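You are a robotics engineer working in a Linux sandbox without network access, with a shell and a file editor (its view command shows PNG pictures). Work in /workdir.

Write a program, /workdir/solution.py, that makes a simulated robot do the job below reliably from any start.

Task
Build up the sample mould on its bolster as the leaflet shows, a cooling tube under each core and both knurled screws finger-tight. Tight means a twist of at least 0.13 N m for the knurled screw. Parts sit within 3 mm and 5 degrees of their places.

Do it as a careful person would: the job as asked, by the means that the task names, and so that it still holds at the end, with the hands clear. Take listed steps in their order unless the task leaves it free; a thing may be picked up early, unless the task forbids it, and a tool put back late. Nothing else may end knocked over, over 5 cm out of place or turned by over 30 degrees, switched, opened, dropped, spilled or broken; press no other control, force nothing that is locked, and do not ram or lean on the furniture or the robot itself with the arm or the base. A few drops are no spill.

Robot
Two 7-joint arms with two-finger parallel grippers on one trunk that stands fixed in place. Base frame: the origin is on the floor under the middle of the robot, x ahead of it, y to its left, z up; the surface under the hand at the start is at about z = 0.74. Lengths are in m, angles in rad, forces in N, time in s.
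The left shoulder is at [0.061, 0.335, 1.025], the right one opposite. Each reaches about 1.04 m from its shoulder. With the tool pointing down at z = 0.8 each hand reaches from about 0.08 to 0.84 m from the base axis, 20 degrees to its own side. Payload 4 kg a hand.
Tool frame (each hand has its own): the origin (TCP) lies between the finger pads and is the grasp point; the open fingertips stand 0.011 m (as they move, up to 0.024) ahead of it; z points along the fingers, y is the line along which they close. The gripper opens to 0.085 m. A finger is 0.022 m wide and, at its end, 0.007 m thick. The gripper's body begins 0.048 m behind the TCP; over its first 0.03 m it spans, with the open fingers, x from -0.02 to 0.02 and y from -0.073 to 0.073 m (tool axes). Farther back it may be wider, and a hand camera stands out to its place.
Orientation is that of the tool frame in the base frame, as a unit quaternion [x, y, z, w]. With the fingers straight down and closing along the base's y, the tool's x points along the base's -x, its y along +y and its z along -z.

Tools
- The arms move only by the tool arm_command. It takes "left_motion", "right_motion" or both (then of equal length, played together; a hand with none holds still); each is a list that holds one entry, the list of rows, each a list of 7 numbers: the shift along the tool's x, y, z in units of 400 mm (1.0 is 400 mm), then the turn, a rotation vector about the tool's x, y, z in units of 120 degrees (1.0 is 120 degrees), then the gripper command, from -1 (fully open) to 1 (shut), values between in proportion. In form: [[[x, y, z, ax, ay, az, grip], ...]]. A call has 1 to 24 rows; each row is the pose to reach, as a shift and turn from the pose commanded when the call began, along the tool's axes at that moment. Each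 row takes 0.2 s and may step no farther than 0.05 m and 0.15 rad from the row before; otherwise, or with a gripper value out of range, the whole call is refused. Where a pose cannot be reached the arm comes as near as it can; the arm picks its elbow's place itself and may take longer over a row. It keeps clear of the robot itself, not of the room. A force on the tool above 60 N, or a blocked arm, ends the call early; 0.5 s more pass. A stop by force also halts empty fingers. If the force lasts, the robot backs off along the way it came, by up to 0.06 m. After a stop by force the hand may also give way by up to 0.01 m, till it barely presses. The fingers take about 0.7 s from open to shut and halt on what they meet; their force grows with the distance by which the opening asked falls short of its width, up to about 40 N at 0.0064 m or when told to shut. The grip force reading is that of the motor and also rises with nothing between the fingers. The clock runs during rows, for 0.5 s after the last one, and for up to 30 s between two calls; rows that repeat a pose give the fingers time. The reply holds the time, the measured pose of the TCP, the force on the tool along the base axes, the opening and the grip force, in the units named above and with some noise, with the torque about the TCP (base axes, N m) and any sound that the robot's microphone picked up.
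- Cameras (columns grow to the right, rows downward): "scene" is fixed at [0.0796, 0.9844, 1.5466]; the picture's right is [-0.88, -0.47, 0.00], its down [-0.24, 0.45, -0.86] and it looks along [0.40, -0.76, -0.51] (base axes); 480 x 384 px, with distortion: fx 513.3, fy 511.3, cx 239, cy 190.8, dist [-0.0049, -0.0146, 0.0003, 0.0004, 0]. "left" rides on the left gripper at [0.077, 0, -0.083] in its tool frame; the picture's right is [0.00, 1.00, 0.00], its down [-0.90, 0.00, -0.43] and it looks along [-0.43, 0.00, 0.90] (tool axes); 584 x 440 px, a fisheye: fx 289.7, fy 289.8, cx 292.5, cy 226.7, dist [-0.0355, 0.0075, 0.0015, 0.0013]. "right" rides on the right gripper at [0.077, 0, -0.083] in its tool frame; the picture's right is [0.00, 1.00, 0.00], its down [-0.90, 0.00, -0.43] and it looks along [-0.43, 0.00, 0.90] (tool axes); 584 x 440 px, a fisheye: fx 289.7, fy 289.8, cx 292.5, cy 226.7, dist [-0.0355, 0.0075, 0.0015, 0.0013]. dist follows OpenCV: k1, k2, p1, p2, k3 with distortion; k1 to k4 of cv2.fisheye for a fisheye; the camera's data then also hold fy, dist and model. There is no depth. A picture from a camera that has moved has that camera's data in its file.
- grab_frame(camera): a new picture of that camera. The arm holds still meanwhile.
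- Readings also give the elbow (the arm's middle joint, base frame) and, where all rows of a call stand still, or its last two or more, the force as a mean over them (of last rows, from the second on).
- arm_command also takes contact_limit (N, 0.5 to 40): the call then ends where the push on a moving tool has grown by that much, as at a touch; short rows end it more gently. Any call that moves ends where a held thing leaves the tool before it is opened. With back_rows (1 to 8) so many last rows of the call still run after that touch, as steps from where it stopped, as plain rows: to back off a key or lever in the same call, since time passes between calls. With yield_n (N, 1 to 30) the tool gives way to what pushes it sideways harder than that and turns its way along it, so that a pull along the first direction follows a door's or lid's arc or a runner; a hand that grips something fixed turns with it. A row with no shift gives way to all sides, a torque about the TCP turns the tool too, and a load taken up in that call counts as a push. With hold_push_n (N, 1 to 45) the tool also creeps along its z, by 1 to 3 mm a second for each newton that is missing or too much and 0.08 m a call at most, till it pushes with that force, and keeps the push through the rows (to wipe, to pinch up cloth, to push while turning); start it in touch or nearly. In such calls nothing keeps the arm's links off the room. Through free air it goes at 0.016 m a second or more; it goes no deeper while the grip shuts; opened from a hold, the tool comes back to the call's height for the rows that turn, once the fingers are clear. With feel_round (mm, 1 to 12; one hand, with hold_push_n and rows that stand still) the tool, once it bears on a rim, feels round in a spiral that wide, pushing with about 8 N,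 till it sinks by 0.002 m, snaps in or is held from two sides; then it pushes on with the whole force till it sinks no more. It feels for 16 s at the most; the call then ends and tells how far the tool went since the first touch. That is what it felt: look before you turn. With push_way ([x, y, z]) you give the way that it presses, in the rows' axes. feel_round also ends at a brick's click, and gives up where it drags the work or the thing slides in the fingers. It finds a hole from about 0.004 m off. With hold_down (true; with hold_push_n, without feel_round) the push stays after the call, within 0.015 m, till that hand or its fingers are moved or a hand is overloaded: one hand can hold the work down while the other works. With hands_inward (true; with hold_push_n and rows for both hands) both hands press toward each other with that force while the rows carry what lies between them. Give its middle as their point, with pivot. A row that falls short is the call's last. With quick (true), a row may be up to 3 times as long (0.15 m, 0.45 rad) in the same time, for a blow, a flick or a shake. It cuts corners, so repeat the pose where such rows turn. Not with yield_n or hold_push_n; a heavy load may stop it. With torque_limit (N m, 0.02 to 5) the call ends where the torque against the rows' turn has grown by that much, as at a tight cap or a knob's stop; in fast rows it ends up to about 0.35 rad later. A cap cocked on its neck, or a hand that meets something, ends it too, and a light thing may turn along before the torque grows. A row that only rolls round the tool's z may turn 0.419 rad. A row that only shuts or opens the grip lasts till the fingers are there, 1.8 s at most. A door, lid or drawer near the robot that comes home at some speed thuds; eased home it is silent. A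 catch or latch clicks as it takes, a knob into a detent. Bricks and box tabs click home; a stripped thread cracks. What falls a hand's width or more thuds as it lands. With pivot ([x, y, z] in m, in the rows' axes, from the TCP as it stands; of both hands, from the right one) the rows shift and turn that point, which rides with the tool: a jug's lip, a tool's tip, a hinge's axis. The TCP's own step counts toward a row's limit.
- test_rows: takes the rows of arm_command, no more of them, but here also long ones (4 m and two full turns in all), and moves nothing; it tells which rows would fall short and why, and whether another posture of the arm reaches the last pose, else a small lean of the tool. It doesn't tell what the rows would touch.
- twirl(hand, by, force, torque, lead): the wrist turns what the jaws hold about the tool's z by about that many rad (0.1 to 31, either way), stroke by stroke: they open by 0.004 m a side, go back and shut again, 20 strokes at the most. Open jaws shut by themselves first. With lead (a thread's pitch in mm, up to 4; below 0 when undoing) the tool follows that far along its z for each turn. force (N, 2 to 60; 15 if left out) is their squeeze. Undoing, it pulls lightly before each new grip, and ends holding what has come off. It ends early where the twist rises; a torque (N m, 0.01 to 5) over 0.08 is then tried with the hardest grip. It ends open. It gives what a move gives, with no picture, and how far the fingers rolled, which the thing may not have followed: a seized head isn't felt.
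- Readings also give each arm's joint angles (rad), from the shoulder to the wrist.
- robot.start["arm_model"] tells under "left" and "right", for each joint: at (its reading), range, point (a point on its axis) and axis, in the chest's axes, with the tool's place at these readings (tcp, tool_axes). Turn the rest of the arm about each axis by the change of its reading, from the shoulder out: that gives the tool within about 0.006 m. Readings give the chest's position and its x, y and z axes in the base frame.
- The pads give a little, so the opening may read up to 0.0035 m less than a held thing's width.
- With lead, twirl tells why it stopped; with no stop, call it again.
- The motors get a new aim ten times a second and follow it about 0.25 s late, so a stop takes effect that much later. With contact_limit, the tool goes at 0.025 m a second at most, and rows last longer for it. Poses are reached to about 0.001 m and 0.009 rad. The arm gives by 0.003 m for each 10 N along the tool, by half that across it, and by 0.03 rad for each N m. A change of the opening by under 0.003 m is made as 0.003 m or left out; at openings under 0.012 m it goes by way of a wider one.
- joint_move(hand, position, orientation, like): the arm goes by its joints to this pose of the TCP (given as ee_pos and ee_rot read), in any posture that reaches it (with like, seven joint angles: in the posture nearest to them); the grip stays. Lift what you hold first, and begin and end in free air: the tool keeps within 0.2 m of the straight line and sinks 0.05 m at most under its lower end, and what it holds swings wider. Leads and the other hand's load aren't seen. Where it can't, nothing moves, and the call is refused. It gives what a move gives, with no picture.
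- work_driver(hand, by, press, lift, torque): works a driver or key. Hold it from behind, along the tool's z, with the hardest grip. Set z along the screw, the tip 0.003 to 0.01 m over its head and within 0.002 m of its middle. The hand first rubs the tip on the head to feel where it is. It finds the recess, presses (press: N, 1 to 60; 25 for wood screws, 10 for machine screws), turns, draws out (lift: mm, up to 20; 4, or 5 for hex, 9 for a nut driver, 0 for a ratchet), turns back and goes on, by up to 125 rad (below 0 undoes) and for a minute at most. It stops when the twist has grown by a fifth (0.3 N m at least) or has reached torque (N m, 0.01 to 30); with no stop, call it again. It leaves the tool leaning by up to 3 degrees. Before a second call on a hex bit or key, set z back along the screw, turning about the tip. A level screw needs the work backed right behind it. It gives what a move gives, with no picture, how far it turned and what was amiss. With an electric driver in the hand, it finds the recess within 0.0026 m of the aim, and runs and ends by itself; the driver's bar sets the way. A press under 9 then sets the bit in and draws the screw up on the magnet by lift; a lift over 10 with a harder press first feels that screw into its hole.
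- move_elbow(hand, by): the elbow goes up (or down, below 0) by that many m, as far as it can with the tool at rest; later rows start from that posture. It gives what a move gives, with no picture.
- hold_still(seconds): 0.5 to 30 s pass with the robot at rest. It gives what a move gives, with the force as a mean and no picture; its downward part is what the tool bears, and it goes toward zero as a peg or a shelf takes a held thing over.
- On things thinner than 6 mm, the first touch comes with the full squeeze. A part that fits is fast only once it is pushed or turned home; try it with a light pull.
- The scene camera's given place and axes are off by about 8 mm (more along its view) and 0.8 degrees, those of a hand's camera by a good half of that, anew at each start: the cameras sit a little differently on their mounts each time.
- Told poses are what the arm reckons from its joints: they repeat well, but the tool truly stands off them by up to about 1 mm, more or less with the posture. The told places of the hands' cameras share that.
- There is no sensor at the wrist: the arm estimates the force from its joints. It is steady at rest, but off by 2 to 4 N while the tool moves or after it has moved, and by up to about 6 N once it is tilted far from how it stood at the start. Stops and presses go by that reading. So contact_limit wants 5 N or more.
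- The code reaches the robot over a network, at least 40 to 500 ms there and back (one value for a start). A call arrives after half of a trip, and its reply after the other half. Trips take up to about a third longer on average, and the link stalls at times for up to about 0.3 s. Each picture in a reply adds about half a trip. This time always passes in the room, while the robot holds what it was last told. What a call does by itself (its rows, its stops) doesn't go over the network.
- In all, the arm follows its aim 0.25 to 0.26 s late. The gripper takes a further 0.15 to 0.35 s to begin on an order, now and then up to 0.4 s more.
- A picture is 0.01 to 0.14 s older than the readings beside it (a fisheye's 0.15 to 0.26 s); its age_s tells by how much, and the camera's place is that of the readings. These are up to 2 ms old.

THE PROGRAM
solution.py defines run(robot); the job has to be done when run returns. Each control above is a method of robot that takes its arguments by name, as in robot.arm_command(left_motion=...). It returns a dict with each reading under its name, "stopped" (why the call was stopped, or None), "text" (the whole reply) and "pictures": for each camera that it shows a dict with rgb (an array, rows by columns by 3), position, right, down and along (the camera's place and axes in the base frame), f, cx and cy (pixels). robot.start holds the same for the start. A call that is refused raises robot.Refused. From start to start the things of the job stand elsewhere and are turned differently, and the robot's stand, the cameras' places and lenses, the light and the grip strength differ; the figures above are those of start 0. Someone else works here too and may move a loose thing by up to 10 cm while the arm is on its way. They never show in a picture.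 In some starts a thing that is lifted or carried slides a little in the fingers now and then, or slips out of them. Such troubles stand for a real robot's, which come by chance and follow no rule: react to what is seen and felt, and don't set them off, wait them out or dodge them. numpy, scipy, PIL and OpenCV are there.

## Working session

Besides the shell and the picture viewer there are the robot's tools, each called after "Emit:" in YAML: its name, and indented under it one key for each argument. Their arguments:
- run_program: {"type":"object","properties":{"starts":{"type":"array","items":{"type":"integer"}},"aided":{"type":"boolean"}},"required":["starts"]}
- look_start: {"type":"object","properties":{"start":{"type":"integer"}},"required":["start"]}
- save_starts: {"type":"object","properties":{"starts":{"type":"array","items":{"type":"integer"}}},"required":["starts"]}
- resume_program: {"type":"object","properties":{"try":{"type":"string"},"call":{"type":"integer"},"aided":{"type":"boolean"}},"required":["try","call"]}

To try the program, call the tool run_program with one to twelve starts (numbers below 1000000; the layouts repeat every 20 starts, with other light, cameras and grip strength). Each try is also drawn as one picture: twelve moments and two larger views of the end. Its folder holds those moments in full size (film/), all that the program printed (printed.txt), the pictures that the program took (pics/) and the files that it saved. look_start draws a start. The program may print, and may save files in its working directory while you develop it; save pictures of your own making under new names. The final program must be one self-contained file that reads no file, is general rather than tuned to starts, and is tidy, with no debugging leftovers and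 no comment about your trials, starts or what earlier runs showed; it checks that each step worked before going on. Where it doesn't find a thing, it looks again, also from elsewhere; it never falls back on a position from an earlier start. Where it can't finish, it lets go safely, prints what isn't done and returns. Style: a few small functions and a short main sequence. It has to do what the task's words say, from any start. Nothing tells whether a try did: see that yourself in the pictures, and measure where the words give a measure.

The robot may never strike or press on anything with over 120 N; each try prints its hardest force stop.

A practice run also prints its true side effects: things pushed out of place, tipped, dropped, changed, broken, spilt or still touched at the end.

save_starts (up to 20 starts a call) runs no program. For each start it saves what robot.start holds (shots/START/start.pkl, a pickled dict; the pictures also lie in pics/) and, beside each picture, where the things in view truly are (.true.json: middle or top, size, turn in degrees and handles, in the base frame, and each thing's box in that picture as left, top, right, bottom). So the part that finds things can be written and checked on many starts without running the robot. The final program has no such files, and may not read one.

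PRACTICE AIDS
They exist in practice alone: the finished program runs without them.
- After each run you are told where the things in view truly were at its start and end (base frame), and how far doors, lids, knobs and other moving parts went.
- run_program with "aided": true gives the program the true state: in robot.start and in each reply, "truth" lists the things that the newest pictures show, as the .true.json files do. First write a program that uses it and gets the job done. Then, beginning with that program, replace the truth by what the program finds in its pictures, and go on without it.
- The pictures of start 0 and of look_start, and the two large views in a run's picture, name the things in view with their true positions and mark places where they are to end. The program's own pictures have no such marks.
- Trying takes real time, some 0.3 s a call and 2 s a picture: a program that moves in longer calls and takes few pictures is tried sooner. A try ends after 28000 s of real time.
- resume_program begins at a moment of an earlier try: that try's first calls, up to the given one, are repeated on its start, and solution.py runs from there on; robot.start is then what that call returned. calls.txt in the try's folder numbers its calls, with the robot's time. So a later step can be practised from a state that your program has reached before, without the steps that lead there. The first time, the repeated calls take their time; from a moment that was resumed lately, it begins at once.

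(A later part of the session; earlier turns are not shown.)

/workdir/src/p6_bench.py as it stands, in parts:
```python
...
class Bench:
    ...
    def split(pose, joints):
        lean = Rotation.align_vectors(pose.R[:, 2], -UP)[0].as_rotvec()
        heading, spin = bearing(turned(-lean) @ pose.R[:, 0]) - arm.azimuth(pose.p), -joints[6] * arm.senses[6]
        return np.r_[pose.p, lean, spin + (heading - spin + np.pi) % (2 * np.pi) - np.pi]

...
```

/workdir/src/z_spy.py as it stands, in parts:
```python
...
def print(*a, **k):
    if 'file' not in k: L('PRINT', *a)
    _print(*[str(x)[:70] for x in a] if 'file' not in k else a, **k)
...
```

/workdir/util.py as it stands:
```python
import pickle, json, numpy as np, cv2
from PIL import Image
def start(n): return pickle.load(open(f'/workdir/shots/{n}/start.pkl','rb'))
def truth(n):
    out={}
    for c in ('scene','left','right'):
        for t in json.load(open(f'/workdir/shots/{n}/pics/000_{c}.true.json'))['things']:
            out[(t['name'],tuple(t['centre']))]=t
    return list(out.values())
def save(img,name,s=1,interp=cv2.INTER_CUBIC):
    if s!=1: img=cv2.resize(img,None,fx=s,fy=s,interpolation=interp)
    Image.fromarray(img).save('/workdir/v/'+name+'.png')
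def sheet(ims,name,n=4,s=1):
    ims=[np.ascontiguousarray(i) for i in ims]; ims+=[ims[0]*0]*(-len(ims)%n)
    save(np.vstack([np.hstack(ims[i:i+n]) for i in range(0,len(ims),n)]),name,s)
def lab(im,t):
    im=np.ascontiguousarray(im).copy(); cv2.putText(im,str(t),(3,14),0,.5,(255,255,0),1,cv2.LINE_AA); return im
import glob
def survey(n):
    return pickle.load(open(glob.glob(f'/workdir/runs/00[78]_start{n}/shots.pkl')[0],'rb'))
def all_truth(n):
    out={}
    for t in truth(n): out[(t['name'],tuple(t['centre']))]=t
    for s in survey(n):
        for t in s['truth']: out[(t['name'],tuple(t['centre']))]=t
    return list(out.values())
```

```bash
cd /workdir && ls runs/027_start403/pics | head -8; ls runs/027_start403/pics | tail -4; cat runs/027_start403/pics/$(ls runs/027_start403/pics | grep json | sed -n 20p) | head -c 900; echo; sed -n 1,12p runs/027_start403/calls.txt; cat src/p7_task.py | sed -n 1,260p
```

```text
000_left.json
000_left.png
000_right.json
000_right.png
000_scene.json
000_scene.png
009_left.json
009_left.png
979_left.json
979_left.png
982_left.json
982_left.png
{"position": [0.4712, -0.5307, 1.1143], "right": [-0.438, -0.899, 0.0022], "down": [-0.8405, 0.4104, 0.3537], "along": [-0.3189, 0.153, -0.9354], "f": 289.7, "cx": 292.5, "cy": 226.7, "fy": 289.8, "dist": [-0.0355, 0.0075, 0.0015, 0.0013], "model": "fisheye", "age_s": 0.253}
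1 2.2 s arm_command
2 10.7 s joint_move
3 15.9 s joint_move
4 24.0 s joint_move
5 25.3 s hold_still
6 25.6 s grab_frame
7 29.1 s joint_move
8 30.4 s hold_still
9 30.7 s grab_frame
10 33.3 s joint_move
11 34.7 s hold_still
12 35.0 s grab_frame
# ------------------------------------------------------------------ the job

SETBACKS = Trouble, ValueError      # the second comes from a fit that has nothing to go on


def rise(bench, arm):
    arm.slide(hover(bench, arm, arm.pose))


def let_go(bench, arm):
    """Opens the fingers just enough, lifts the hand clear and opens them wide."""
    arm.grip(min(arm.width + RELEASE + MM, OPEN))
    arm.load = None
    rise(bench, arm)
    arm.grip(OPEN)


def free_hand(bench, arm):
    """Lowers what the hand may still hold until it bears, and lets go."""
    if arm.load:
        arm.call('hold_still', seconds=1)
        if arm.width > .005:
            arm.slide(arm.pose.raised(TABLE - arm.pose.apply(arm.shape())[:, 2].min()), step=.004, contact_limit=6)
    if arm.opening < OPEN:
        let_go(bench, arm)


def holds(move):
    return abs(move.arm.width - move.width) < .003


def check_grip(move):
    if not holds(move):
        raise Trouble(f'the {move.part.kind.title} is not in the fingers')


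def reach_for(bench, arm, pose, opening):
    """Brings the open fingers down on both sides of a part."""
    make_way(bench, arm)
    arm.grip(opening)
    travel(bench, arm, hover(bench, arm, pose))
    if arm.slide(pose, step=.004, contact_limit=8) and arm.pose.p[2] > pose.p[2] + .002:
        raise Trouble('the fingers met something on their way down')


def pick_up(bench, move):
    arm = move.arm
    reach_for(bench, arm, move.pick, move.width + APPROACH)
    arm.grip(0)
    bench.loose.remove(move.part)
    bench.certain = False
    check_grip(move)
    arm.load = Part(move.part.name, move.pick.inverse() @ move.part.pose)
    rise(bench, arm)
    check_grip(move)


def lower(move, place):
    """Lowers the held part till it bears; true if it has come down as far as it should."""
    move.arm.slide(move.arm.pose.raised(place.p[2] - .003 - move.arm.pose.p[2]), step=.002, contact_limit=6)
    check_grip(move)
    return move.arm.pose.p[2] < place.p[2] + .007


def set_down(bench, move, place):
    """Puts the held part down on the bench."""
    travel(bench, move.arm, hover(bench, move.arm, place))
    move.arm.slide(place.raised(.02))
    lower(move, place)
    let_go(bench, move.arm)


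def insert(bench, move):
    """Eases the held part into its seat, feeling for the hole if it lands on the rim."""
    arm, kind, place = move.arm, move.part.kind, Pose(move.place.p + move.arm.bias, move.place.R)
    travel(bench, arm, hover(bench, arm, place))
    arm.slide(place.raised(kind.rim - kind.home - kind.early + .007))
    for _ in range(4):
        if lower(move, place):
            return let_go(bench, arm)
        arm.slide(arm.pose, hold_push_n=12, feel_round=4, push_way=(-UP @ arm.pose.R).tolist())
    raise Trouble(f'the {kind.title} did not go in')


def confirm(bench, seat):
    """Sees that the part sits in its seat, and keeps the views to tell what changes on the bolster."""
    views = look_again(bench, bench.top_views)
    if not sits(bench, seat, views):
        raise Trouble(f'the {seat.kind.title} does not sit in its place')
    bench.seated.append(seat)
    bench.top_views = views


def shift(bench, move):
    """Does the move; if that fails with the part still in the fingers, puts it back."""
    try:
        pick_up(bench, move)
        if move.seats:
            return insert(bench, move)
        set_down(bench, move, move.place)
        bench.loose.append(move.goal)
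    except Trouble:
        move.arm.failures += [move.pick, move.place] if move.arm.load else [move.pick]
        if move.arm.load and holds(move):
            rise(bench, move.arm)
            set_down(bench, move, move.pick)
        raise


def dislodge(bench, part):
    """Draws a part that cannot be gripped where it lies into the open, under the shut fingertips."""
    arm, way, pose = best_drag(bench, part)
    make_way(bench, arm)
    arm.grip(0)
    travel(bench, arm, hover(bench, arm, pose))
    bench.loose.remove(part)
    arm.failures.append(pose)
    if arm.slide(pose.raised(-.016), step=.002, contact_limit=6):
        arm.slide(Pose(arm.pose.p + way, arm.pose.R), step=.003, hold_push_n=6, push_way=(-UP @ arm.pose.R).tolist())
    rise(bench, arm)


def look_closer(bench, arm, part, heading):
    """Puts what close views show in the place of what was known of a loose part, and returns it."""
    views, found = inspect(bench, arm, part, heading)
    bench.loose.remove(part)
    if found is None:
        raise Trouble(f'a {part.kind.title} is no longer where it was')
    bench.loose.append(found)
    if not bench.certain and bench.shows_stranger(views, found.middle):
        raise Trouble('something has been moved')
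    return found


def next_move(bench, seat):
    """The best move toward filling the seat, planned from a close look at the part that it takes."""
    seen = []
    while not (move := plan(bench, seat, seen)) or move.part not in seen:
        unseen = [part for part in bench.wanted(seat) if part not in seen]
        if move:
            seen.append(look_closer(bench, move.arm, move.part, bearing(move.pick.R[:, 0])))
        elif unseen:
            seen.append(look_closer(bench, bench.arm_beside(unseen[0].middle), unseen[0], 0))
        else:
            for part in bench.wanted(seat)[:1]:
                dislodge(bench, part)
            raise Trouble(f'no {seat.kind.title} was found where it could be gripped')
    return move


def recover(bench, afresh):
    """Frees the hands and finds out where things are now."""
    for arm in bench.arms:
        free_hand(bench, arm)
    bench.loose = [part for part in bench.loose if not bench.on_bolster(part)]
    if afresh:
        survey(bench)
    elif not bench.lost():
        search_bench(bench)
    for search in (search_bolster, search_bench, survey):
        if bench.lost():
            search(bench)


def persist(bench, step, title):
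    """Repeats a step until it tells that it is done, and recovers from its setbacks."""
    setbacks, upset = 0, False
    for _ in range(60):
        try:
            if upset:
                recover(bench, afresh=setbacks % 3 == 0)
            upset, seated = False, len(bench.seated)
            if step():
                return
            if len(bench.seated) > seated:
                setbacks = 0
        except SETBACKS as trouble:
            print('Setback:', trouble)
            setbacks, upset = setbacks + 1, True
            if setbacks == 14:
                break
    raise Trouble(f'gave up on the {title}')


def install(bench, name):
    """Brings a part of the kind into a free seat, or a step nearer to it; true once all are filled."""
    for seat in bench.free_seats(name)[:1]:
        move = next_move(bench, seat)
        shift(bench, move)
        if move.seats:
            confirm(bench, seat)
    return not bench.free_seats(name)


def twirl(bench, screw):
    """Takes the screw by its head and turns it onward; true if its twist tells that it is tight."""
    head = screw.at(.019 + fingertip(screw.kind.width))
    arm = min(bench.arms, key=lambda arm: np.linalg.norm(head - arm.shoulder))
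    reach_for(bench, arm, Pose(head + arm.bias, facing(arm.azimuth(head))), screw.kind.width + .008)
    report = arm.call('twirl', hand=arm.side, by=31, force=15, torque=TWIST, lead=1.5) or ''
    let_go(bench, arm)
    slip = re.search(r'([\d.]+) N m', report)
    return float(slip[1]) >= LEAST_TWIST if slip else 'twist' in report


def tighten(bench, screw):
    """Twirls a screw that stands in its hole until it is tight, and sees that it is down."""
    tight = any(twirl(bench, screw) for _ in range(6))
    bench.top_views = look_again(bench, bench.top_views)
    bench.seated.remove(screw)
    down = sits(bench, screw.raised(-THREAD), bench.top_views)
    bench.seated.append(screw.raised(-THREAD) if tight and down else screw)
    if not (tight and down):
        raise Trouble('a knurled screw did not get tight')
    bench.tightened += 1
    return True


def get_ready(bench, robot):
    """Finds the bolster, calibrates the cameras on it and surveys the bench; if need be, from elsewhere."""
    for eye in [None, *np.array([(x, y, 1.15) for y, x in product((.1, -.1, .3, -.3), (.65, .5))])]:
        try:
            bench.bolster = find_bolster(bench, robot, eye)
            measure_bolster(bench)
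            bench.overview = survey(bench)
            bench.top_views = look_at_bolster(bench)
            return
        except SETBACKS as trouble:
            print('Setback:', trouble)
    raise Trouble('the bench could not be surveyed')


def withdraw(bench):
    """Leaves both hands empty and clear of the work."""
    for arm, step in product(bench.arms, (free_hand, park)):
        try:
            step(bench, arm)
        except Trouble as trouble:
            print(f'The {arm.side} hand may not be clear:', trouble)


def report(bench):
    """Prints what is not done."""
    for name, kind in KINDS.items():
        if missing := len(kind.seats) - sum(part.name == name for part in bench.seated):
            print(f'Not done: {kind.title}, {missing} of {len(kind.seats)} not in place')
    if bench.tightened < len(ROWS):
        print(f'Not done: knurled screw, {len(ROWS) - bench.tightened} of {len(ROWS)} not tight')


def run(robot):
    bench = Bench(robot)
    try:
        get_ready(bench, robot)
        for name, kind in KINDS.items():
            persist(bench, partial(install, bench, name), kind.title)
            for screw in [part for part in bench.seated if part.name == name == 'screw']:
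                persist(bench, partial(tighten, bench, screw), kind.title)
    except Trouble as trouble:
        print('Stopped:', trouble)
```

```bash
cd /workdir && cat > sheet.py <<'E'
"""sheet.py OUT run:x,y ...  : per run a row of close views of the bolster over time."""
import sys, glob, json, os, numpy as np, cv2
def proj(c,P):
    R=np.array([c['right'],c['down'],c['along']]); q=(P-np.array(c['position']))@R.T
    K=np.array([[c['f'],0,c['cx']],[0,c['fy'],c['cy']],[0,0,1.]])
    return cv2.fisheye.projectPoints(q[None].astype(float),np.zeros(3),np.zeros(3),K,np.array(c['dist'],float))[0][0],q
rows=[]
N=int(os.environ.get('N',12))
for a in sys.argv[2:]:
    run,xy=a.split(':'); x,y=map(float,xy.split(','))
    fs=sorted([f for f in glob.glob(f'runs/{run}/pics/*.json') if 'scene' not in f],key=lambda f:int(os.path.basename(f).split('_')[0]))
    good=[]
    for f in fs:
        c=json.load(open(f))
        if c.get('model')!='fisheye': continue
        uv,q=proj(c,np.array([[x,y,.79]]))
        if .15<q[0,2]<.4 and abs(uv[0,0]-292)<45 and abs(uv[0,1]-200)<70: good.append((f,uv[0],q[0,2]))
    lo,hi=float(os.environ.get('LO',0)),float(os.environ.get('HI',1))
    print(run,len(good))
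    idx=np.linspace(lo*(len(good)-1),hi*(len(good)-1),N).round().astype(int)
    tiles=[]
    for i in idx:
        f,uv,d=good[i]; im=cv2.imread(f[:-5]+'.png'); r=int(290*.125/d)
        t=cv2.getRectSubPix(im,(2*r,2*r),tuple(map(float,uv))); S=int(os.environ.get('S',160)); t=cv2.resize(t,(S,S),interpolation=cv2.INTER_AREA)
        cv2.putText(t,run.split('start')[1]+' '+os.path.basename(f).split('_')[0],(2,12),0,.42,(0,255,255),1); tiles.append(t)
    rows.append(np.hstack(tiles))
cv2.imwrite(sys.argv[1],np.vstack(rows))
E
N=8 S=220 HI=.6 python sheet.py chk027.png 027_start400:.62,-.12 027_start403:.62,-.07 027_start406:.52,.03 027_start409:.57,-.12 027_start412:.67,.03
```

```text
027_start400 9
027_start403 9
027_start406 10
027_start409 9
027_start412 9
```

View /workdir/chk027.png

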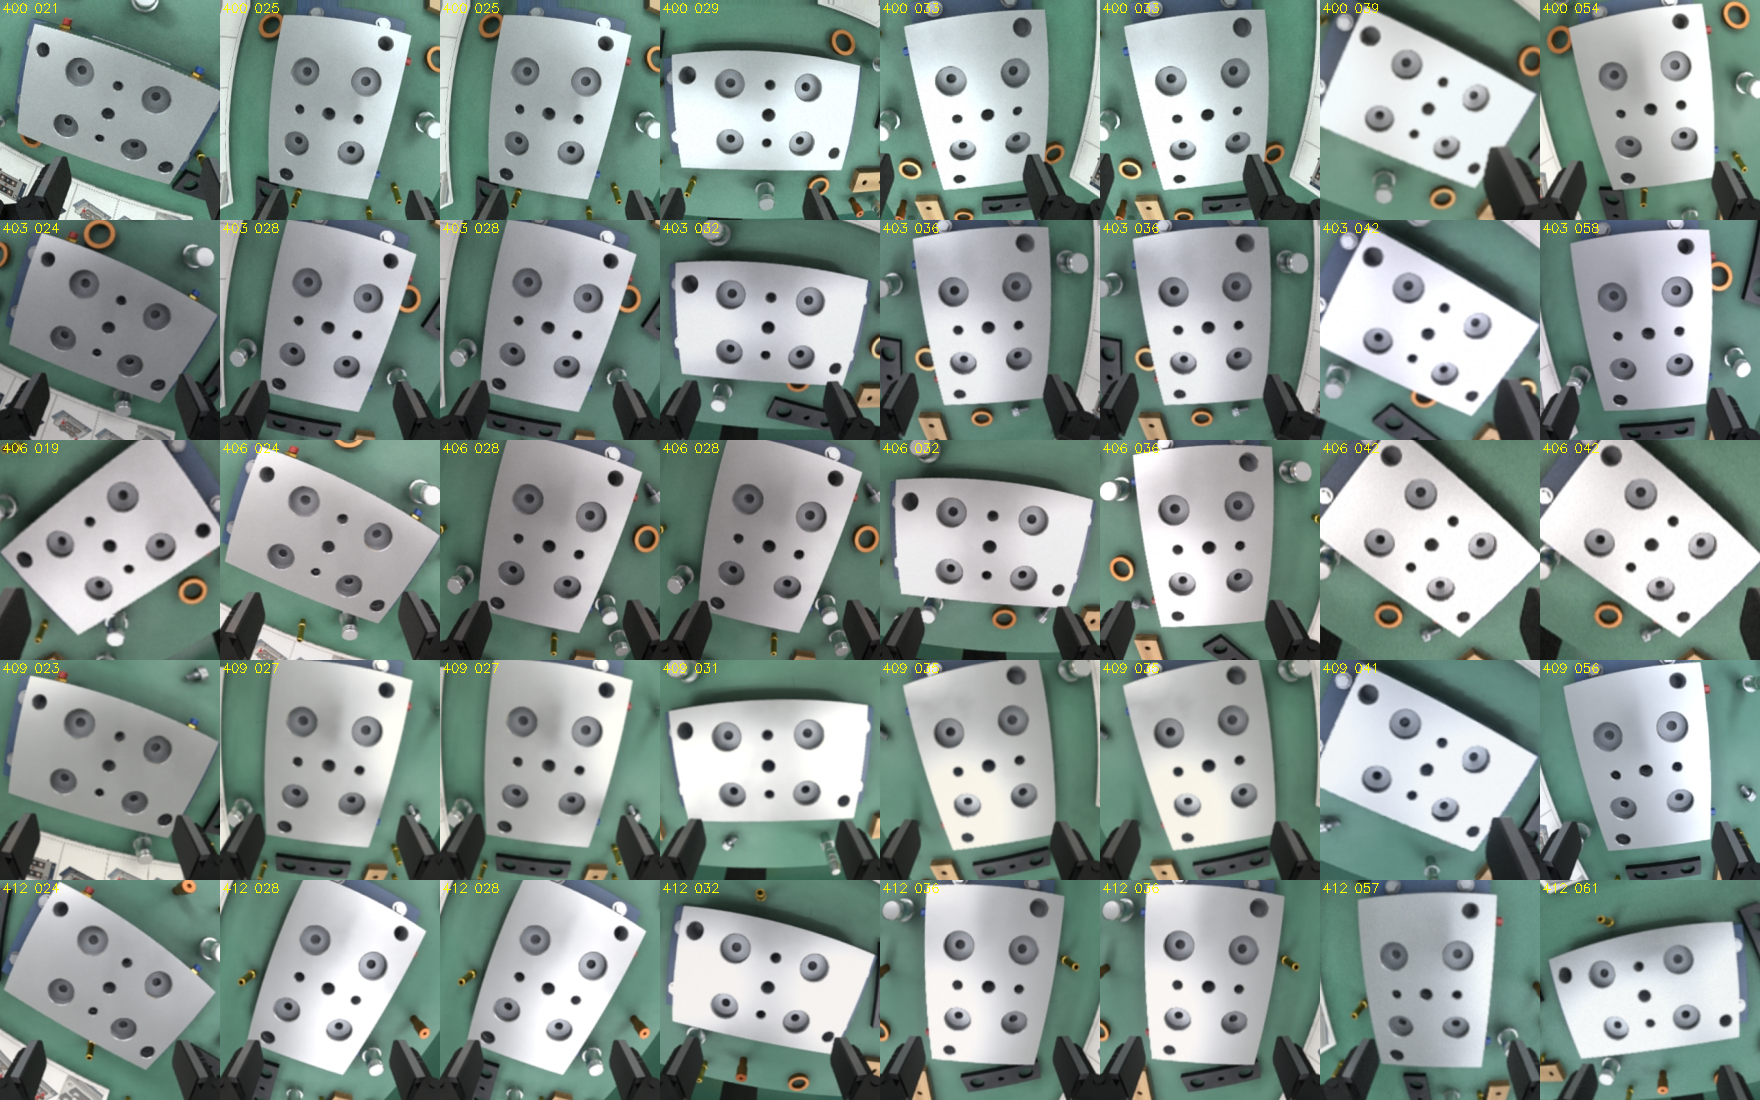

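```bash
cd /workdir && sed -i 's/if .15<q\[0,2\]<.4 and abs(uv\[0,0\]-292)<45 and abs(uv\[0,1\]-200)<70:/if .12<q[0,2]<.36 and abs(uv[0,0]-292)<60 and 60<uv[0,1]<280 and int(os.path.basename(f).split("_")[0])>110:/' sheet.py && N=8 S=220 HI=.5 python sheet.py chk027.png 027_start400:.62,-.12 027_start403:.62,-.07 027_start406:.52,.03 027_start409:.57,-.12 027_start412:.67,.03
```

```text
027_start400 23
027_start403 36
027_start406 23
027_start409 22
027_start412 27
```

View /workdir/chk027.png

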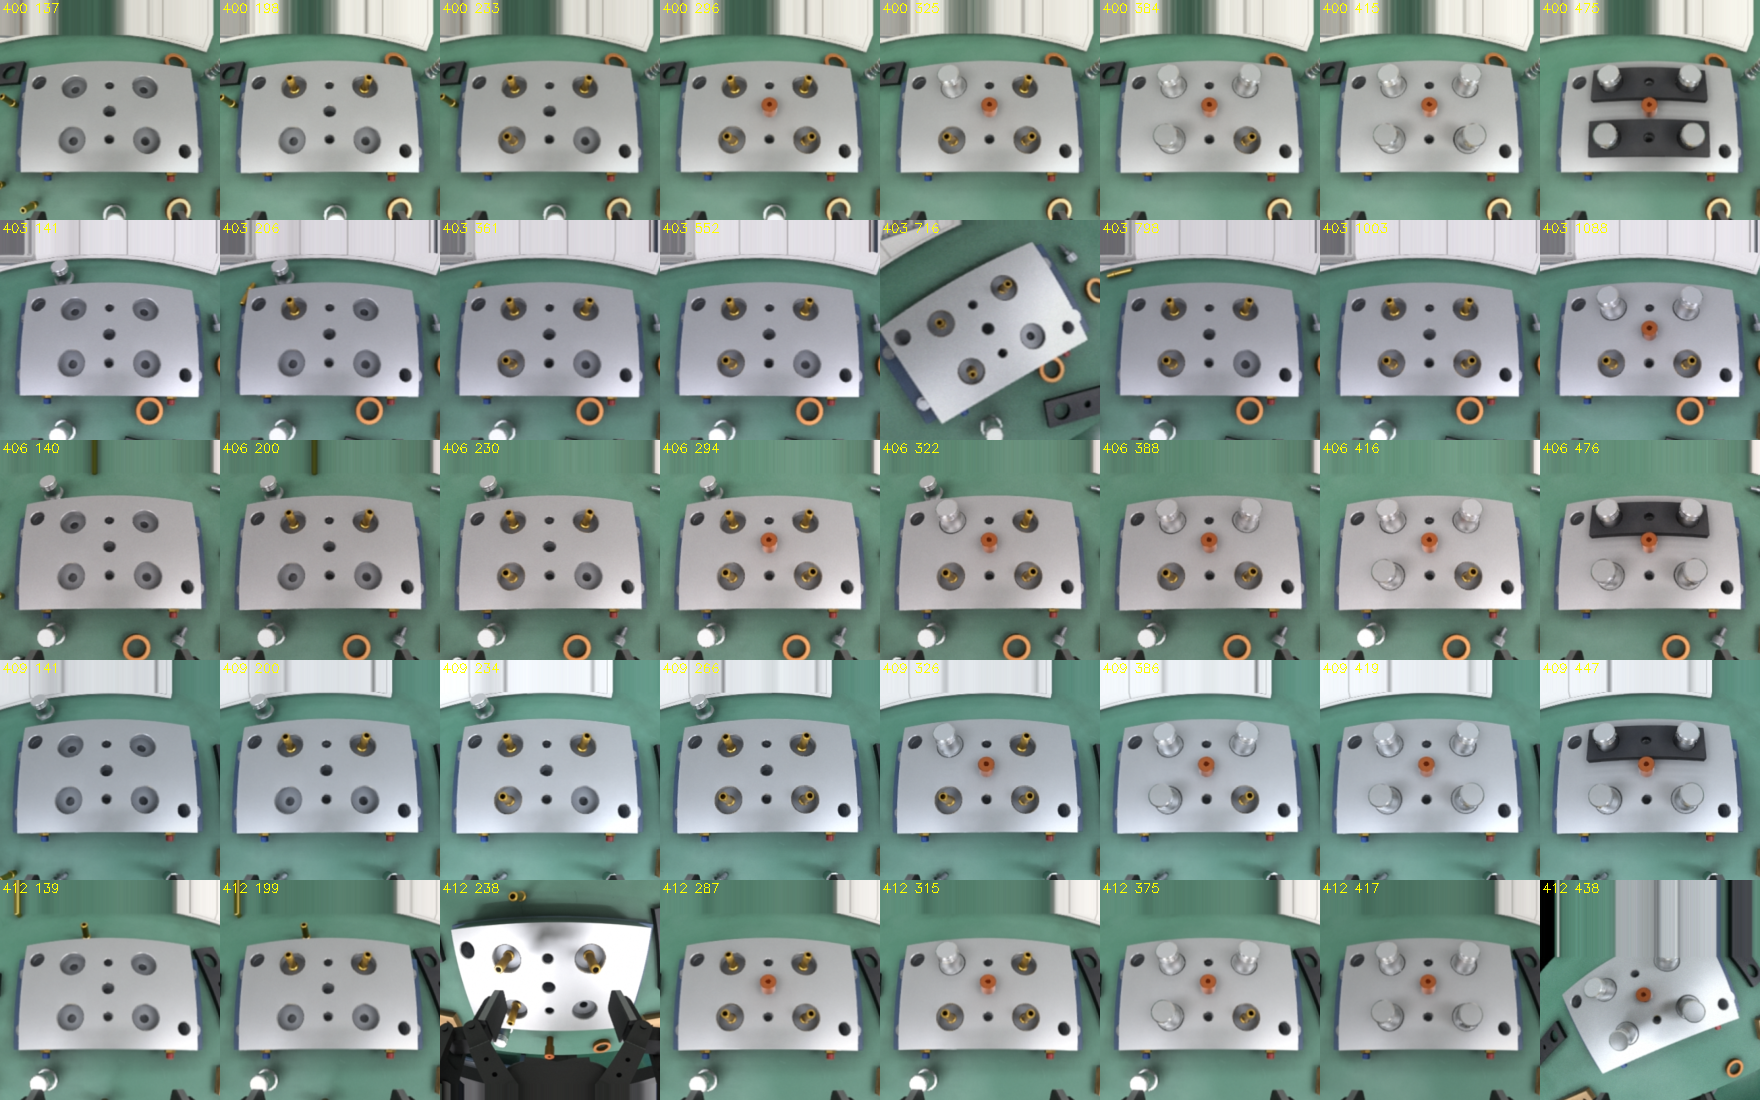

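```bash
cd /workdir && N=7 S=250 LO=.35 HI=.6 python sheet.py chk_a.png 027_start412:.67,.03 && N=7 S=250 LO=.62 HI=1 python sheet.py chk_b.png 027_start412:.67,.03 && python -c "
import cv2,numpy as np
cv2.imwrite('chk412.png',np.vstack([cv2.imread('chk_a.png'),cv2.imread('chk_b.png')]))"; ls runs/027_start412/pics | grep png | awk -F_ '$1>=400 && $1<=560' | tr '\n' ' '
```

```text
027_start412 27
027_start412 27
405_left.png 408_left.png 411_left.png 414_left.png 417_left.png 421_left.png 425_right.png 428_right.png 431_right.png 434_right.png 438_right.png 441_right.png 460_left.png 463_left.png 466_left.png 469_left.png 472_left.png 483_right.png 486_right.png 489_right.png 492_right.png 495_right.png 498_right.png 501_right.png 504_right.png 507_right.png 512_left.png 515_left.png 518_left.png 521_left.png 524_left.png 527_left.png 530_left.png 533_left.png 536_left.png 539_left.png 543_left.png 546_left.png 549_left.png 552_left.png 555_left.png 
```

View /workdir/chk412.png

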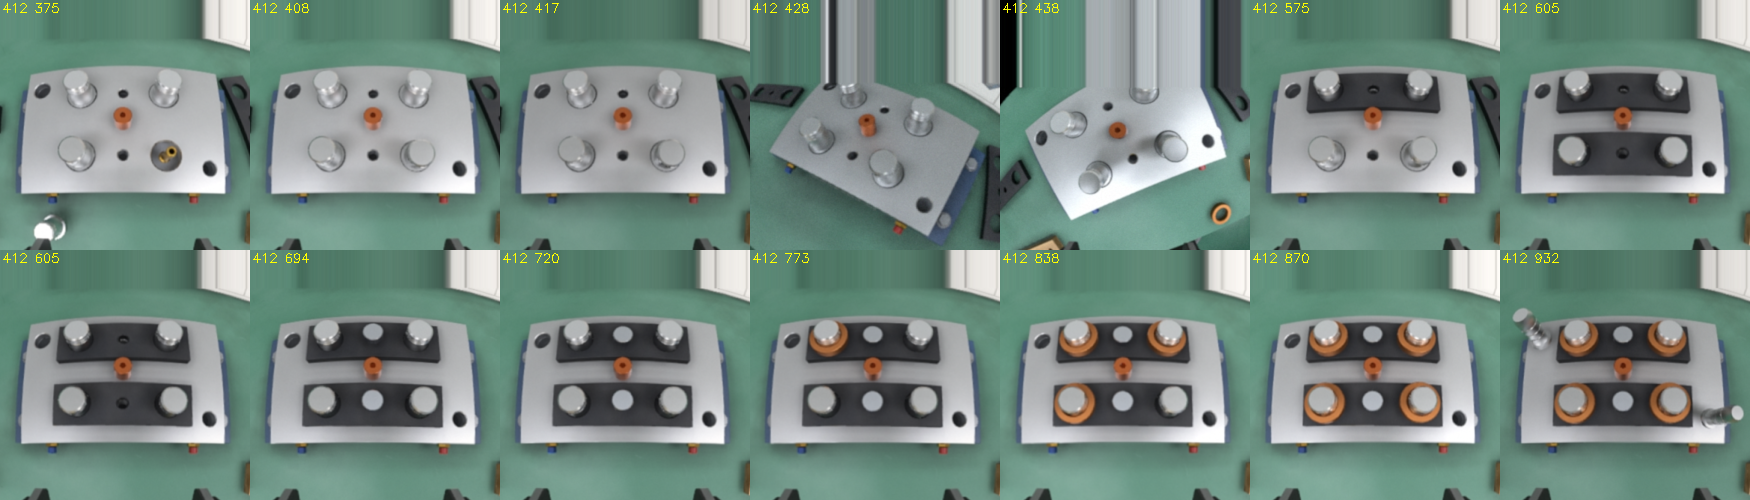

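```bash
cd /workdir && sed -n 395,490p runs/027_start412/calls.txt | awk '{printf "%s:%s %s | ", $1,$2,$4}'; echo; grep -n "def sits" -A32 solution.py; grep -n "def search_bolster" -A45 solution.py; cat dbg2.py | head -40
```

```text
395:719.6 arm_command | 396:721.4 joint_move | 397:724.4 arm_command | 398:725.7 arm_command | 399:727.3 arm_command | 400:727.5 test_rows | 401:731.2 arm_command | 402:732.3 arm_command | 403:734.2 arm_command | 404:742.4 arm_command | 405:743.2 arm_command | 406:744.4 arm_command | 407:745.7 arm_command | 408:747.1 arm_command | 409:752.7 joint_move | 410:757.8 joint_move | 411:758.9 hold_still | 412:758.9 grab_frame | 413:761.6 joint_move | 414:762.7 hold_still | 415:762.7 grab_frame | 416:766.3 joint_move | 417:767.4 hold_still | 418:767.4 grab_frame | 419:775.1 joint_move | 420:776.2 hold_still | 421:776.3 grab_frame | 422:779.0 joint_move | 423:780.0 hold_still | 424:780.1 grab_frame | 425:782.3 arm_command | 426:784.4 joint_move | 427:790.1 arm_command | 428:791.2 arm_command | 429:792.8 arm_command | 430:794.2 arm_command | 431:800.2 joint_move | 432:803.8 joint_move | 433:804.8 hold_still | 434:804.9 grab_frame | 435:806.8 joint_move | 436:807.8 hold_still | 437:807.9 grab_frame | 438:809.8 joint_move | 439:810.9 hold_still | 440:810.9 grab_frame | 441:813.3 joint_move | 442:814.4 hold_still | 443:814.4 grab_frame | 444:816.1 joint_move | 445:817.2 hold_still | 446:817.3 grab_frame | 447:819.1 joint_move | 448:820.1 hold_still | 449:820.2 grab_frame | 450:822.8 joint_move | 451:823.9 hold_still | 452:824.0 grab_frame | 453:825.4 joint_move | 454:826.5 hold_still | 455:826.5 grab_frame | 456:828.8 joint_move | 457:829.8 hold_still | 458:829.9 grab_frame | 459:836.1 joint_move | 460:839.7 joint_move | 461:840.8 hold_still | 462:840.9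 grab_frame | 463:842.7 joint_move | 464:843.8 hold_still | 465:843.9 grab_frame | 466:845.6 joint_move | 467:846.7 hold_still | 468:846.8 grab_frame | 469:849.1 joint_move | 470:850.1 hold_still | 471:850.2 grab_frame | 472:851.8 joint_move | 473:852.9 hold_still | 474:853.0 grab_frame | 475:855.3 joint_move | 476:856.4 hold_still | 477:856.5 grab_frame | 478:860.0 joint_move | 479:861.0 hold_still | 480:861.1 grab_frame | 481:862.6 joint_move | 482:863.6 hold_still | 483:863.7 grab_frame | 484:865.5 joint_move | 485:866.6 hold_still | 486:866.7 grab_frame | 487:877.9 joint_move | 488:879.0 hold_still | 489:879.2 grab_frame | 490:882.8 joint_move | 
1335:def sits(bench, seat, views):
1336-    """Whether the views show the part that has come to the seat to be upright and down in it."""
1337-    part, _ = measure(seat, views, bench.solids(), TABLE)
1338-    off = part.at(seat.kind.height) - seat.at(seat.kind.height) - views[0].arm.bias
1339-    return np.hypot(*off[:2]) < max(.0025, .045 * seat.kind.height) and -.006 < off[2] < .003
1340-
1341-
1342-def recognise(bench, views, close, place):
1343-    """The lost part, in any pose, that best explains the views at the place, and its edge strength."""
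1344-    views, solids, rated = views + bench.sift(close, bench.loose + bench.seated), bench.solids(), []
1345-    for name in bench.lost():
1346-        reach = KINDS[name].length + .04
1347-        cloud = Cloud([name], views, place[:2] - reach, place[:2] + reach, bench.bolster, solids)
1348-        seats = [seat for seat in bench.free_seats(name) if cloud.fill(name, seat.middle, seat.pose.R) > FILLED / 2]
1349-        rated += [cloud.rate(guess, close, solids) for guess in cloud.guesses(name, place) + seats]
1350-    if not rated:
1351-        return None, 0
1352-    _, part = max(rated, key=lambda pair: pair[0])
1353-    return measure(part, close, solids, floor_under(bench.fixtures(), part.middle))
1354-
1355-
1356-def examine(bench, views, place):
1357-    """Looks from close by at a place where the views show something new, and notes a lost part that is there."""
1358-    close = look_at(bench, bench.arm_beside(place), place + .02 * UP, [], [*AROUND, (0, 0)])
1359-    part, score = recognise(bench, views, close, place)
1360-    if part is None:
1361-        return
1362-    seats = [seat for seat in bench.free_seats(part.name) if np.linalg.norm(part.middle - seat.middle) < .006]
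1363-    if seats and not part.lying and sits(bench, seats[0], close):
1364-        bench.seated.append(seats[0])
1365-        bench.top_views = look_again(bench, bench.top_views)
1366-    elif score > (FAINT if bench.on_bolster(part) else CRISP):
1367-        bench.loose.append(part)
1380:def search_bolster(bench):
1381-    """Looks on and beside the bolster for the lost parts."""
1382-    views = [view.keep_news(old).ignore(part.hull() for part in bench.loose)
1383-             for view, old in zip(look_again(bench, bench.top_views), bench.top_views)]
1384-    find_strays(bench, views, bench.bolster[:2] - (.15, .19), bench.bolster[:2] + (.15, .19))
1385-
1386-
1387-def shows(bench, views, part):
1388-    """Whether the views show the edges and the colours of the part at its place."""
1389-    views = best_views(views, part)
1390-    points = (part.middle + probes(part.name)[0] @ part.pose.R.T)[None]
1391-    colour = np.mean([view.colours(view.project(points))[..., part.kind.shades].sum(-1) for view in views])
1392-    return colour > .2 and fit_edges(part, views, bench.solids(part), .004, LEVEL)[1].mean() > CRISP
1393-
1394-
1395-def search_bench(bench):
1396-    """Sees which parts have left their places on the bench, and looks for the lost ones in any pose."""
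1397-    views = bench.sift(look_again(bench, bench.overview), bench.seated)
1398-    bench.loose = [part for part in bench.loose if bench.on_bolster(part) or shows(bench, views, part)]
1399-    views = [view.keep_news(old) for view, old in zip(views, bench.overview)]
1400-    find_strays(bench, bench.sift(views, bench.loose), *bench.bounds())
1401-
1402-
1403-# ------------------------------------------------------------------ the job
1404-
1405-SETBACKS = Trouble, ValueError      # the second comes from a fit that has nothing to go on
1406-
1407-
1408-def rise(bench, arm):
1409-    arm.slide(hover(bench, arm, arm.pose))
1410-
1411-
1412-def let_go(bench, arm):
1413-    """Opens the fingers just enough, lifts the hand clear and opens them wide."""
1414-    arm.grip(min(arm.width + RELEASE + MM, OPEN))
1415-    arm.load = None
1416-    rise(bench, arm)
1417-    arm.grip(OPEN)
1418-
1419-
1420-def free_hand(bench, arm):
1421-    """Lowers what the hand may still hold until it bears, and lets go."""
1422-    if arm.load:
1423-        arm.call('hold_still', seconds=1)
1424-        if arm.width > .005:
1425-            arm.slide(arm.pose.raised(TABLE - arm.pose.apply(arm.shape())[:, 2].min()), step=.004, contact_limit=6)
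import time,sys,re,os
for f in ('p1_model','p2_vision','p3_fit','p4_arm','p5_plan','p6_bench'): exec(open(f'/workdir/src/{f}.py').read())
import util; from util import start,truth,save,sheet,lab,pickle,json,glob,Image,all_truth
NM={'brass cooling tube':'tube','mould core':'core','bronze stripper ring':'ring','keeper bar':'keeper','copper sprue puller':'puller','thick guide pillar':'thick','thin guide pillar':'thin','knurled screw':'screw'}
class Rb: pass
def new_bench(n=0):
    r=Rb(); r.start=start(n%20); return Bench(r)
def run_views(run,a,b):
    cal=[json.loads(m) for m in re.findall(r'calibrate (\[.*?\]) ',open(run+'/log.txt').read())]; V=[]
    for f in sorted(glob.glob(run+'/pics/*.png')):
        k,side=os.path.basename(f)[:-4].split('_')
        if a<=int(k)<=b and side!='scene':
            d=json.load(open(f[:-4]+'.json')); d['rgb']=np.array(Image.open(f).convert('RGB'))
            V.append(View(d,np.array(cal[side=='right'])*1e-3)); V[-1].k=int(k)
    return V
def ev_view(d):
    if 'png' in d: d=dict(d,rgb=cv2.imdecode(d['png'],-1))
    v=View(dict(rgb=d['rgb'],right=d['R'][:,0],down=d['R'][:,1],along=d['R'][:,2],position=d['p'],f=d['focal'][0],fy=d['focal'][1],cx=d['centre'][0],cy=d['centre'][1],dist=d['dist'])); return v
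def draw(view,part,solids,half=40,px=320,c=None):
    s=px/2/half; c=view.project(part.middle if c is None else c)
    im=cv2.warpAffine(view.pixels,np.float32([[s,0,(half-c[0])*s],[0,s,(half-c[1])*s]]),(px,px),flags=cv2.INTER_CUBIC)
    if solids is not None:
        for u in view.project(visible_edges(part,view,solids)[0]): cv2.circle(im,tuple(np.int32(np.rint((u-c+half)*s))),0,(255,0,255),2)
    return im
def topmap(solids,c,half=.1,px=320,pts=None):
    g=grid(c[:2]-half,c[:2]+half,2*half/px,TABLE)[::-1,::-1]; S=np.array(solids)[1:]
    d=distances(g.reshape(-1,3),S); h=np.where(d<0,S[:,6:7],TABLE).max(0).reshape(g.shape[:2])
    im=cv2.applyColorMap(np.uint8(np.clip((h-TABLE)/.1,0,1)**.6*255),cv2.COLORMAP_VIRIDIS)[...,::-1].copy()
    if pts is not None:
        for p in pts: cv2.circle(im,(int((c[1]+half-p[1])/2/half*px),int((c[0]+half-p[0])/2/half*px)),1,(255,0,0),-1)
    return im[:px,:px]

def P(t): return t and Part(t[0],Pose(t[1],t[2]))
def events(pat,tag=None):
    for run in sorted(glob.glob('/workdir/runs/'+pat)):
        for e in pickle.load(open(run+'/ev.pkl','rb')):
            if tag in (None,e['tag']): e['run']=run.split('/')[-1].replace('_start','/'); yield e
def ev_bench(e):
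    B=new_bench(); B.bolster,B.leaflet,B.racks=e['bolster'],e['leaflet'],e['racks']; B.loose=[P(t) for t in e['loose']]; B.seated=[P(t) for t in e['seated']]; return B
```

Emit:
run_program:
  starts: [415,417,418,421,424]

```text
start 415: the program ran to its end; ended at 4526 s after 2581 calls; force stops 0; side effects: stripper on the floor; picture: runs/028_start415/film.png
truly, at the start (base frame, m): brass cooling tube middle [0.505, 0.136, 0.765], turned -128.0 degrees; mould core middle [0.446, -0.071, 0.766], turned 134.0 degrees; bronze stripper ring middle [0.692, -0.31, 0.746], turned 138.0 degrees; brass cooling tube middle [0.584, 0.312, 0.765], turned -69.0 degrees; mould core middle [0.406, 0.009, 0.766], turned -36.0 degrees; bronze stripper ring middle [0.53, -0.343, 0.746], turned -17.0 degrees; brass cooling tube middle [0.693, 0.348, 0.765], turned -6.0 degrees; mould core middle [0.536, 0.293, 0.766], turned 131.0 degrees; bronze stripper ring middle [0.681, -0.149, 0.746], turned -141.0 degrees; brass cooling tube middle [0.612, 0.168, 0.765], turned 145.0 degrees; mould core middle [0.441, 0.107, 0.766], turned -111.0 degrees; bronze stripper ring middle [0.456, -0.555, 0.746], turned -96.0 degrees; keeper bar middle [0.576, 0.22, 0.746], turned -2.0 degrees; keeper bar middle [0.566, -0.24, 0.746], turned 3.0 degrees; copper sprue puller middle [0.386, -0.324, 0.764], turned 143.0 degrees; thick guide pillar middle [0.627, -0.305, 0.784], turned -30.0 degrees
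truly, at the end (base frame, m): mould core middle [0.534, -0.066, 0.806], turned 133.0 degrees; bronze stripper ring middle [0.606, -0.066, 0.81], turned -180.0 degrees; mould core middle [0.606, -0.066, 0.806], turned -48.0 degrees; bronze stripper ring middle [0.607, 0.026, 0.81], turned 59.0 degrees; mould core middle [0.606, 0.026, 0.806], turned 101.0 degrees; bronze stripper ring middle [0.534, 0.026, 0.81], turned -92.0 degrees; mould core middle [0.534, 0.026, 0.806], turned -109.0 degrees; keeper bar middle [0.534, -0.02, 0.798], turned -90.0 degrees; keeper bar middle [0.606, -0.02, 0.798], turned 90.0 degrees; copper sprue puller middle [0.57, -0.02, 0.792], turned 160.0 degrees; thick guide pillar middle [0.627, -0.305, 0.784], turned -30.0 degrees; thin guide pillar middle [0.38, -0.22, 0.784], turned 162.0 degrees; knurled screw middle [0.606, -0.02, 0.8], turned -82.0 degrees; knurled screw middle [0.534, -0.02, 0.8], turned -106.0 degrees
Setback: the stripper ring is not in the fingers
Setback: no stripper ring was found where it could be gripped
Setback: no stripper ring was found where it could be gripped
Setback: no stripper ring was found where it could be gripped
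Setback: no stripper ring was found where it could be gripped
Setback: no stripper ring was found where it could be gripped
Setback: no stripper ring was found where it could be gripped
Setback: no stripper ring was found where it could be gripped
Setback: no stripper ring was found where it could be gripped
Setback: no stripper ring was found where it could be gripped
Setback: no stripper ring was found where it could be gripped
Setback: no stripper ring was found where it could be gripped
Setback: no stripper ring was found where it could be gripped
Setback: no stripper ring was found where it could be gripped
Setback: no stripper ring was found where it could be gripped
Stopped: gave up on the stripper ring
Not done: stripper ring, 1 of 4 not in place
Not done: thick guide pillar, 1 of 1 not in place
Not done: thin guide pillar, 1 of 1 not in place

start 417: the program ran to its end; ended at 2193 s after 932 calls; force stops 0; side effects: none; picture: runs/028_start417/film.png
truly, at the start (base frame, m): brass cooling tube middle [0.56, 0.367, 0.765], turned 102.0 degrees; mould core middle [0.562, 0.464, 0.766], turned -144.0 degrees; bronze stripper ring middle [0.754, -0.265, 0.746], turned 43.0 degrees; brass cooling tube middle [0.784, 0.326, 0.765], turned -37.0 degrees; mould core middle [0.473, 0.107, 0.766], turned -12.0 degrees; bronze stripper ring middle [0.464, -0.007, 0.746], turned -70.0 degrees; brass cooling tube middle [0.529, 0.557, 0.765], turned 176.0 degrees; mould core middle [0.771, 0.372, 0.766], turned -137.0 degrees; bronze stripper ring middle [0.605, -0.303, 0.746], turned 118.0 degrees; brass cooling tube middle [0.616, 0.431, 0.765], turned -79.0 degrees; mould core middle [0.462, 0.52, 0.766], turned -172.0 degrees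; bronze stripper ring middle [0.706, -0.396, 0.746], turned -75.0 degrees; keeper bar middle [0.669, 0.305, 0.746], turned -69.0 degrees; keeper bar middle [0.68, -0.125, 0.746], turned 14.0 degrees; copper sprue puller middle [0.419, -0.228, 0.764], turned 10.0 degrees; thick guide pillar middle [0.688, -0.236, 0.784], turned -95.0 degrees
truly, at the end (base frame, m): mould core middle [0.656, 0.126, 0.806], turned -178.0 degrees; bronze stripper ring middle [0.584, 0.035, 0.81], turned 74.0 degrees; mould core middle [0.584, 0.034, 0.806], turned -15.0 degrees; bronze stripper ring middle [0.656, 0.126, 0.81], turned -70.0 degrees; mould core middle [0.656, 0.034, 0.806], turned 175.0 degrees; bronze stripper ring middle [0.656, 0.034, 0.81], turned 163.0 degrees; mould core middle [0.584, 0.126, 0.806], turned 149.0 degrees; bronze stripper ring middle [0.584, 0.126, 0.81], turned -15.0 degrees; keeper bar middle [0.656, 0.08, 0.798], turned -90.0 degrees; keeper bar middle [0.584, 0.08, 0.798], turned 90.0 degrees; copper sprue puller middle [0.62, 0.08, 0.792], turned 27.0 degrees; thick guide pillar middle [0.668, 0.176, 0.812], turned -80.0 degrees; thin guide pillar middle [0.572, -0.016, 0.812], turned -113.0 degrees; knurled screw middle [0.584, 0.08, 0.8], turned 80.0 degrees; knurled screw middle [0.656, 0.08, 0.8], turned -106.0 degrees
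Setback: the core is not in the fingers
Setback: stopped in row 10 (left hand): the held thing left the tool; the commanded pose is now the measured one
Setback: the knurled screw is not in the fingers

start 418: the program ran to its end; ended at 2055 s after 913 calls; force stops 0; side effects: none; picture: runs/028_start418/film.png
truly, at the start (base frame, m): brass cooling tube middle [0.403, 0.103, 0.765], turned -147.0 degrees; mould core middle [0.574, 0.133, 0.766], turned -121.0 degrees; bronze stripper ring middle [0.384, -0.096, 0.746], turned 25.0 degrees; brass cooling tube middle [0.386, 0.062, 0.765], turned -138.0 degrees; mould core middle [0.511, 0.224, 0.766], turned -56.0 degrees; bronze stripper ring middle [0.475, -0.489, 0.746], turned -38.0 degrees; brass cooling tube middle [0.457, 0.166, 0.765], turned -4.0 degrees; mould core middle [0.51, 0.109, 0.766], turned 1.0 degrees; bronze stripper ring middle [0.6, -0.41, 0.746], turned -22.0 degrees; brass cooling tube middle [0.378, -0.019, 0.765], turned 79.0 degrees; mould core middle [0.336, 0.039, 0.766], turned -30.0 degrees; bronze stripper ring middle [0.344, -0.54, 0.746], turned -87.0 degrees; keeper bar middle [0.494, 0.419, 0.746], turned -14.0 degrees; keeper bar middle [0.572, -0.297, 0.746], turned -17.0 degrees; copper sprue puller middle [0.329, -0.402, 0.764], turned 4.0 degrees; thick guide pillar middle [0.386, -0.193, 0.784], turned -52.0 degrees
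truly, at the end (base frame, m): mould core middle [0.484, -0.023, 0.806], turned -149.0 degrees; bronze stripper ring middle [0.484, -0.115, 0.81], turned 55.0 degrees; mould core middle [0.556, -0.024, 0.806], turned -66.0 degrees; bronze stripper ring middle [0.556, -0.116, 0.81], turned 23.0 degrees; mould core middle [0.556, -0.116, 0.806], turned -16.0 degrees; bronze stripper ring middle [0.556, -0.024, 0.81], turned 37.0 degrees; mould core middle [0.484, -0.116, 0.806], turned -166.0 degrees; bronze stripper ring middle [0.485, -0.023, 0.81], turned -14.0 degrees; keeper bar middle [0.484, -0.069, 0.798], turned -90.0 degrees; keeper bar middle [0.556, -0.07, 0.798], turned 90.0 degrees; copper sprue puller middle [0.52, -0.07, 0.792], turned 33.0 degrees; thick guide pillar middle [0.568, 0.026, 0.812], turned -52.0 degrees; thin guide pillar middle [0.472, -0.166, 0.812], turned -128.0 degrees; knurled screw middle [0.556, -0.07, 0.8], turned -70.0 degrees; knurled screw middle [0.484, -0.07, 0.8], turned -97.0 degrees
Setback: stopped in row 6 (right hand): the held thing left the tool; the commanded pose is now the measured one

start 421: the program ran to its end; ended at 1873 s after 781 calls; force stops 0; side effects: none; picture: runs/028_start421/film.png
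truly, at the start (base frame, m): brass cooling tube middle [0.378, 0.402, 0.765], turned 152.0 degrees; mould core middle [0.735, 0.366, 0.766], turned -80.0 degrees; bronze stripper ring middle [0.412, -0.135, 0.746], turned 106.0 degrees; brass cooling tube middle [0.485, -0.023, 0.765], turned 103.0 degrees; mould core middle [0.641, 0.333, 0.766], turned -177.0 degrees; bronze stripper ring middle [0.69, -0.269, 0.746], turned -70.0 degrees; brass cooling tube middle [0.48, 0.41, 0.765], turned 136.0 degrees; mould core middle [0.803, 0.197, 0.766], turned -156.0 degrees; bronze stripper ring middle [0.549, -0.494, 0.746], turned 177.0 degrees; brass cooling tube middle [0.384, 0.01, 0.765], turned 78.0 degrees; mould core middle [0.703, 0.166, 0.766], turned -179.0 degrees; bronze stripper ring middle [0.742, -0.387, 0.746], turned -79.0 degrees; keeper bar middle [0.565, 0.23, 0.746], turned -139.0 degrees; keeper bar middle [0.575, -0.289, 0.746], turned -108.0 degrees; copper sprue puller middle [0.392, -0.064, 0.764], turned 140.0 degrees; thick guide pillar middle [0.71, -0.202, 0.784], turned -12.0 degrees
truly, at the end (base frame, m): mould core middle [0.534, 0.026, 0.806], turned -121.0 degrees; bronze stripper ring middle [0.534, 0.026, 0.81], turned 121.0 degrees; mould core middle [0.606, 0.026, 0.806], turned 151.0 degrees; bronze stripper ring middle [0.605, -0.065, 0.81], turned -61.0 degrees; mould core middle [0.534, -0.066, 0.806], turned 172.0 degrees; bronze stripper ring middle [0.606, 0.026, 0.81], turned -120.0 degrees; mould core middle [0.606, -0.066, 0.806], turned 150.0 degrees; bronze stripper ring middle [0.533, -0.066, 0.81], turned -31.0 degrees; keeper bar middle [0.534, -0.02, 0.798], turned 90.0 degrees; keeper bar middle [0.605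, -0.02, 0.798], turned -90.0 degrees; copper sprue puller middle [0.57, -0.02, 0.792], turned 143.0 degrees; thick guide pillar middle [0.618, 0.076, 0.812], turned 17.0 degrees; thin guide pillar middle [0.522, -0.116, 0.812], turned 49.0 degrees; knurled screw middle [0.606, -0.02, 0.8], turned -50.0 degrees; knurled screw middle [0.534, -0.02, 0.8], turned 100.0 degrees

start 424: the program ran to its end; ended at 2306 s after 1043 calls; force stops 0; side effects: none; picture: runs/028_start424/film.png
truly, at the start (base frame, m): brass cooling tube middle [0.441, 0.104, 0.765], turned -4.0 degrees; mould core middle [0.741, 0.248, 0.766], turned -155.0 degrees; bronze stripper ring middle [0.46, -0.365, 0.746], turned 89.0 degrees; brass cooling tube middle [0.525, 0.27, 0.765], turned 45.0 degrees; mould core middle [0.646, -0.098, 0.766], turned 121.0 degrees; bronze stripper ring middle [0.548, -0.388, 0.746], turned 174.0 degrees; brass cooling tube middle [0.663, 0.14, 0.765], turned -66.0 degrees; mould core middle [0.335, 0.269, 0.766], turned -107.0 degrees; bronze stripper ring middle [0.552, -0.529, 0.746], turned -132.0 degrees; brass cooling tube middle [0.379, 0.05, 0.765], turned -1.0 degrees; mould core middle [0.448, 0.275, 0.766], turned 7.0 degrees; bronze stripper ring middle [0.495, -0.297, 0.746], turned 78.0 degrees; keeper bar middle [0.384, -0.077, 0.746], turned 68.0 degrees; keeper bar middle [0.622, -0.311, 0.746], turned -96.0 degrees; copper sprue puller middle [0.38, -0.207, 0.764], turned 19.0 degrees; thick guide pillar middle [0.394, -0.527, 0.784], turned -174.0 degrees
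truly, at the end (base frame, m): mould core middle [0.556, -0.116, 0.806], turned 146.0 degrees; bronze stripper ring middle [0.556, -0.115, 0.81], turned 133.0 degrees; mould core middle [0.556, -0.024, 0.806], turned 135.0 degrees; bronze stripper ring middle [0.484, -0.115, 0.81], turned -112.0 degrees; mould core middle [0.484, -0.116, 0.806], turned -135.0 degrees; bronze stripper ring middle [0.484, -0.023, 0.81], turned -42.0 degrees; mould core middle [0.484, -0.024, 0.806], turned -23.0 degrees; bronze stripper ring middle [0.555, -0.023, 0.81], turned 121.0 degrees; keeper bar middle [0.484, -0.069, 0.798], turned -90.0 degrees; keeper bar middle [0.555, -0.069, 0.798], turned -90.0 degrees; copper sprue puller middle [0.52, -0.07, 0.792], turned -103.0 degrees; thick guide pillar middle [0.568, 0.026, 0.812], turned -114.0 degrees; thin guide pillar middle [0.472, -0.166, 0.812], turned -59.0 degrees; knurled screw middle [0.556, -0.07, 0.8], turned -77.0 degrees; knurled screw middle [0.484, -0.07, 0.8], turned -12.0 degrees
Setback: the sprue puller is not in the fingers
Setback: the keeper bar is not in the fingers
Setback: the keeper bar is not in the fingers
Setback: the stripper ring is not in the fingers
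```

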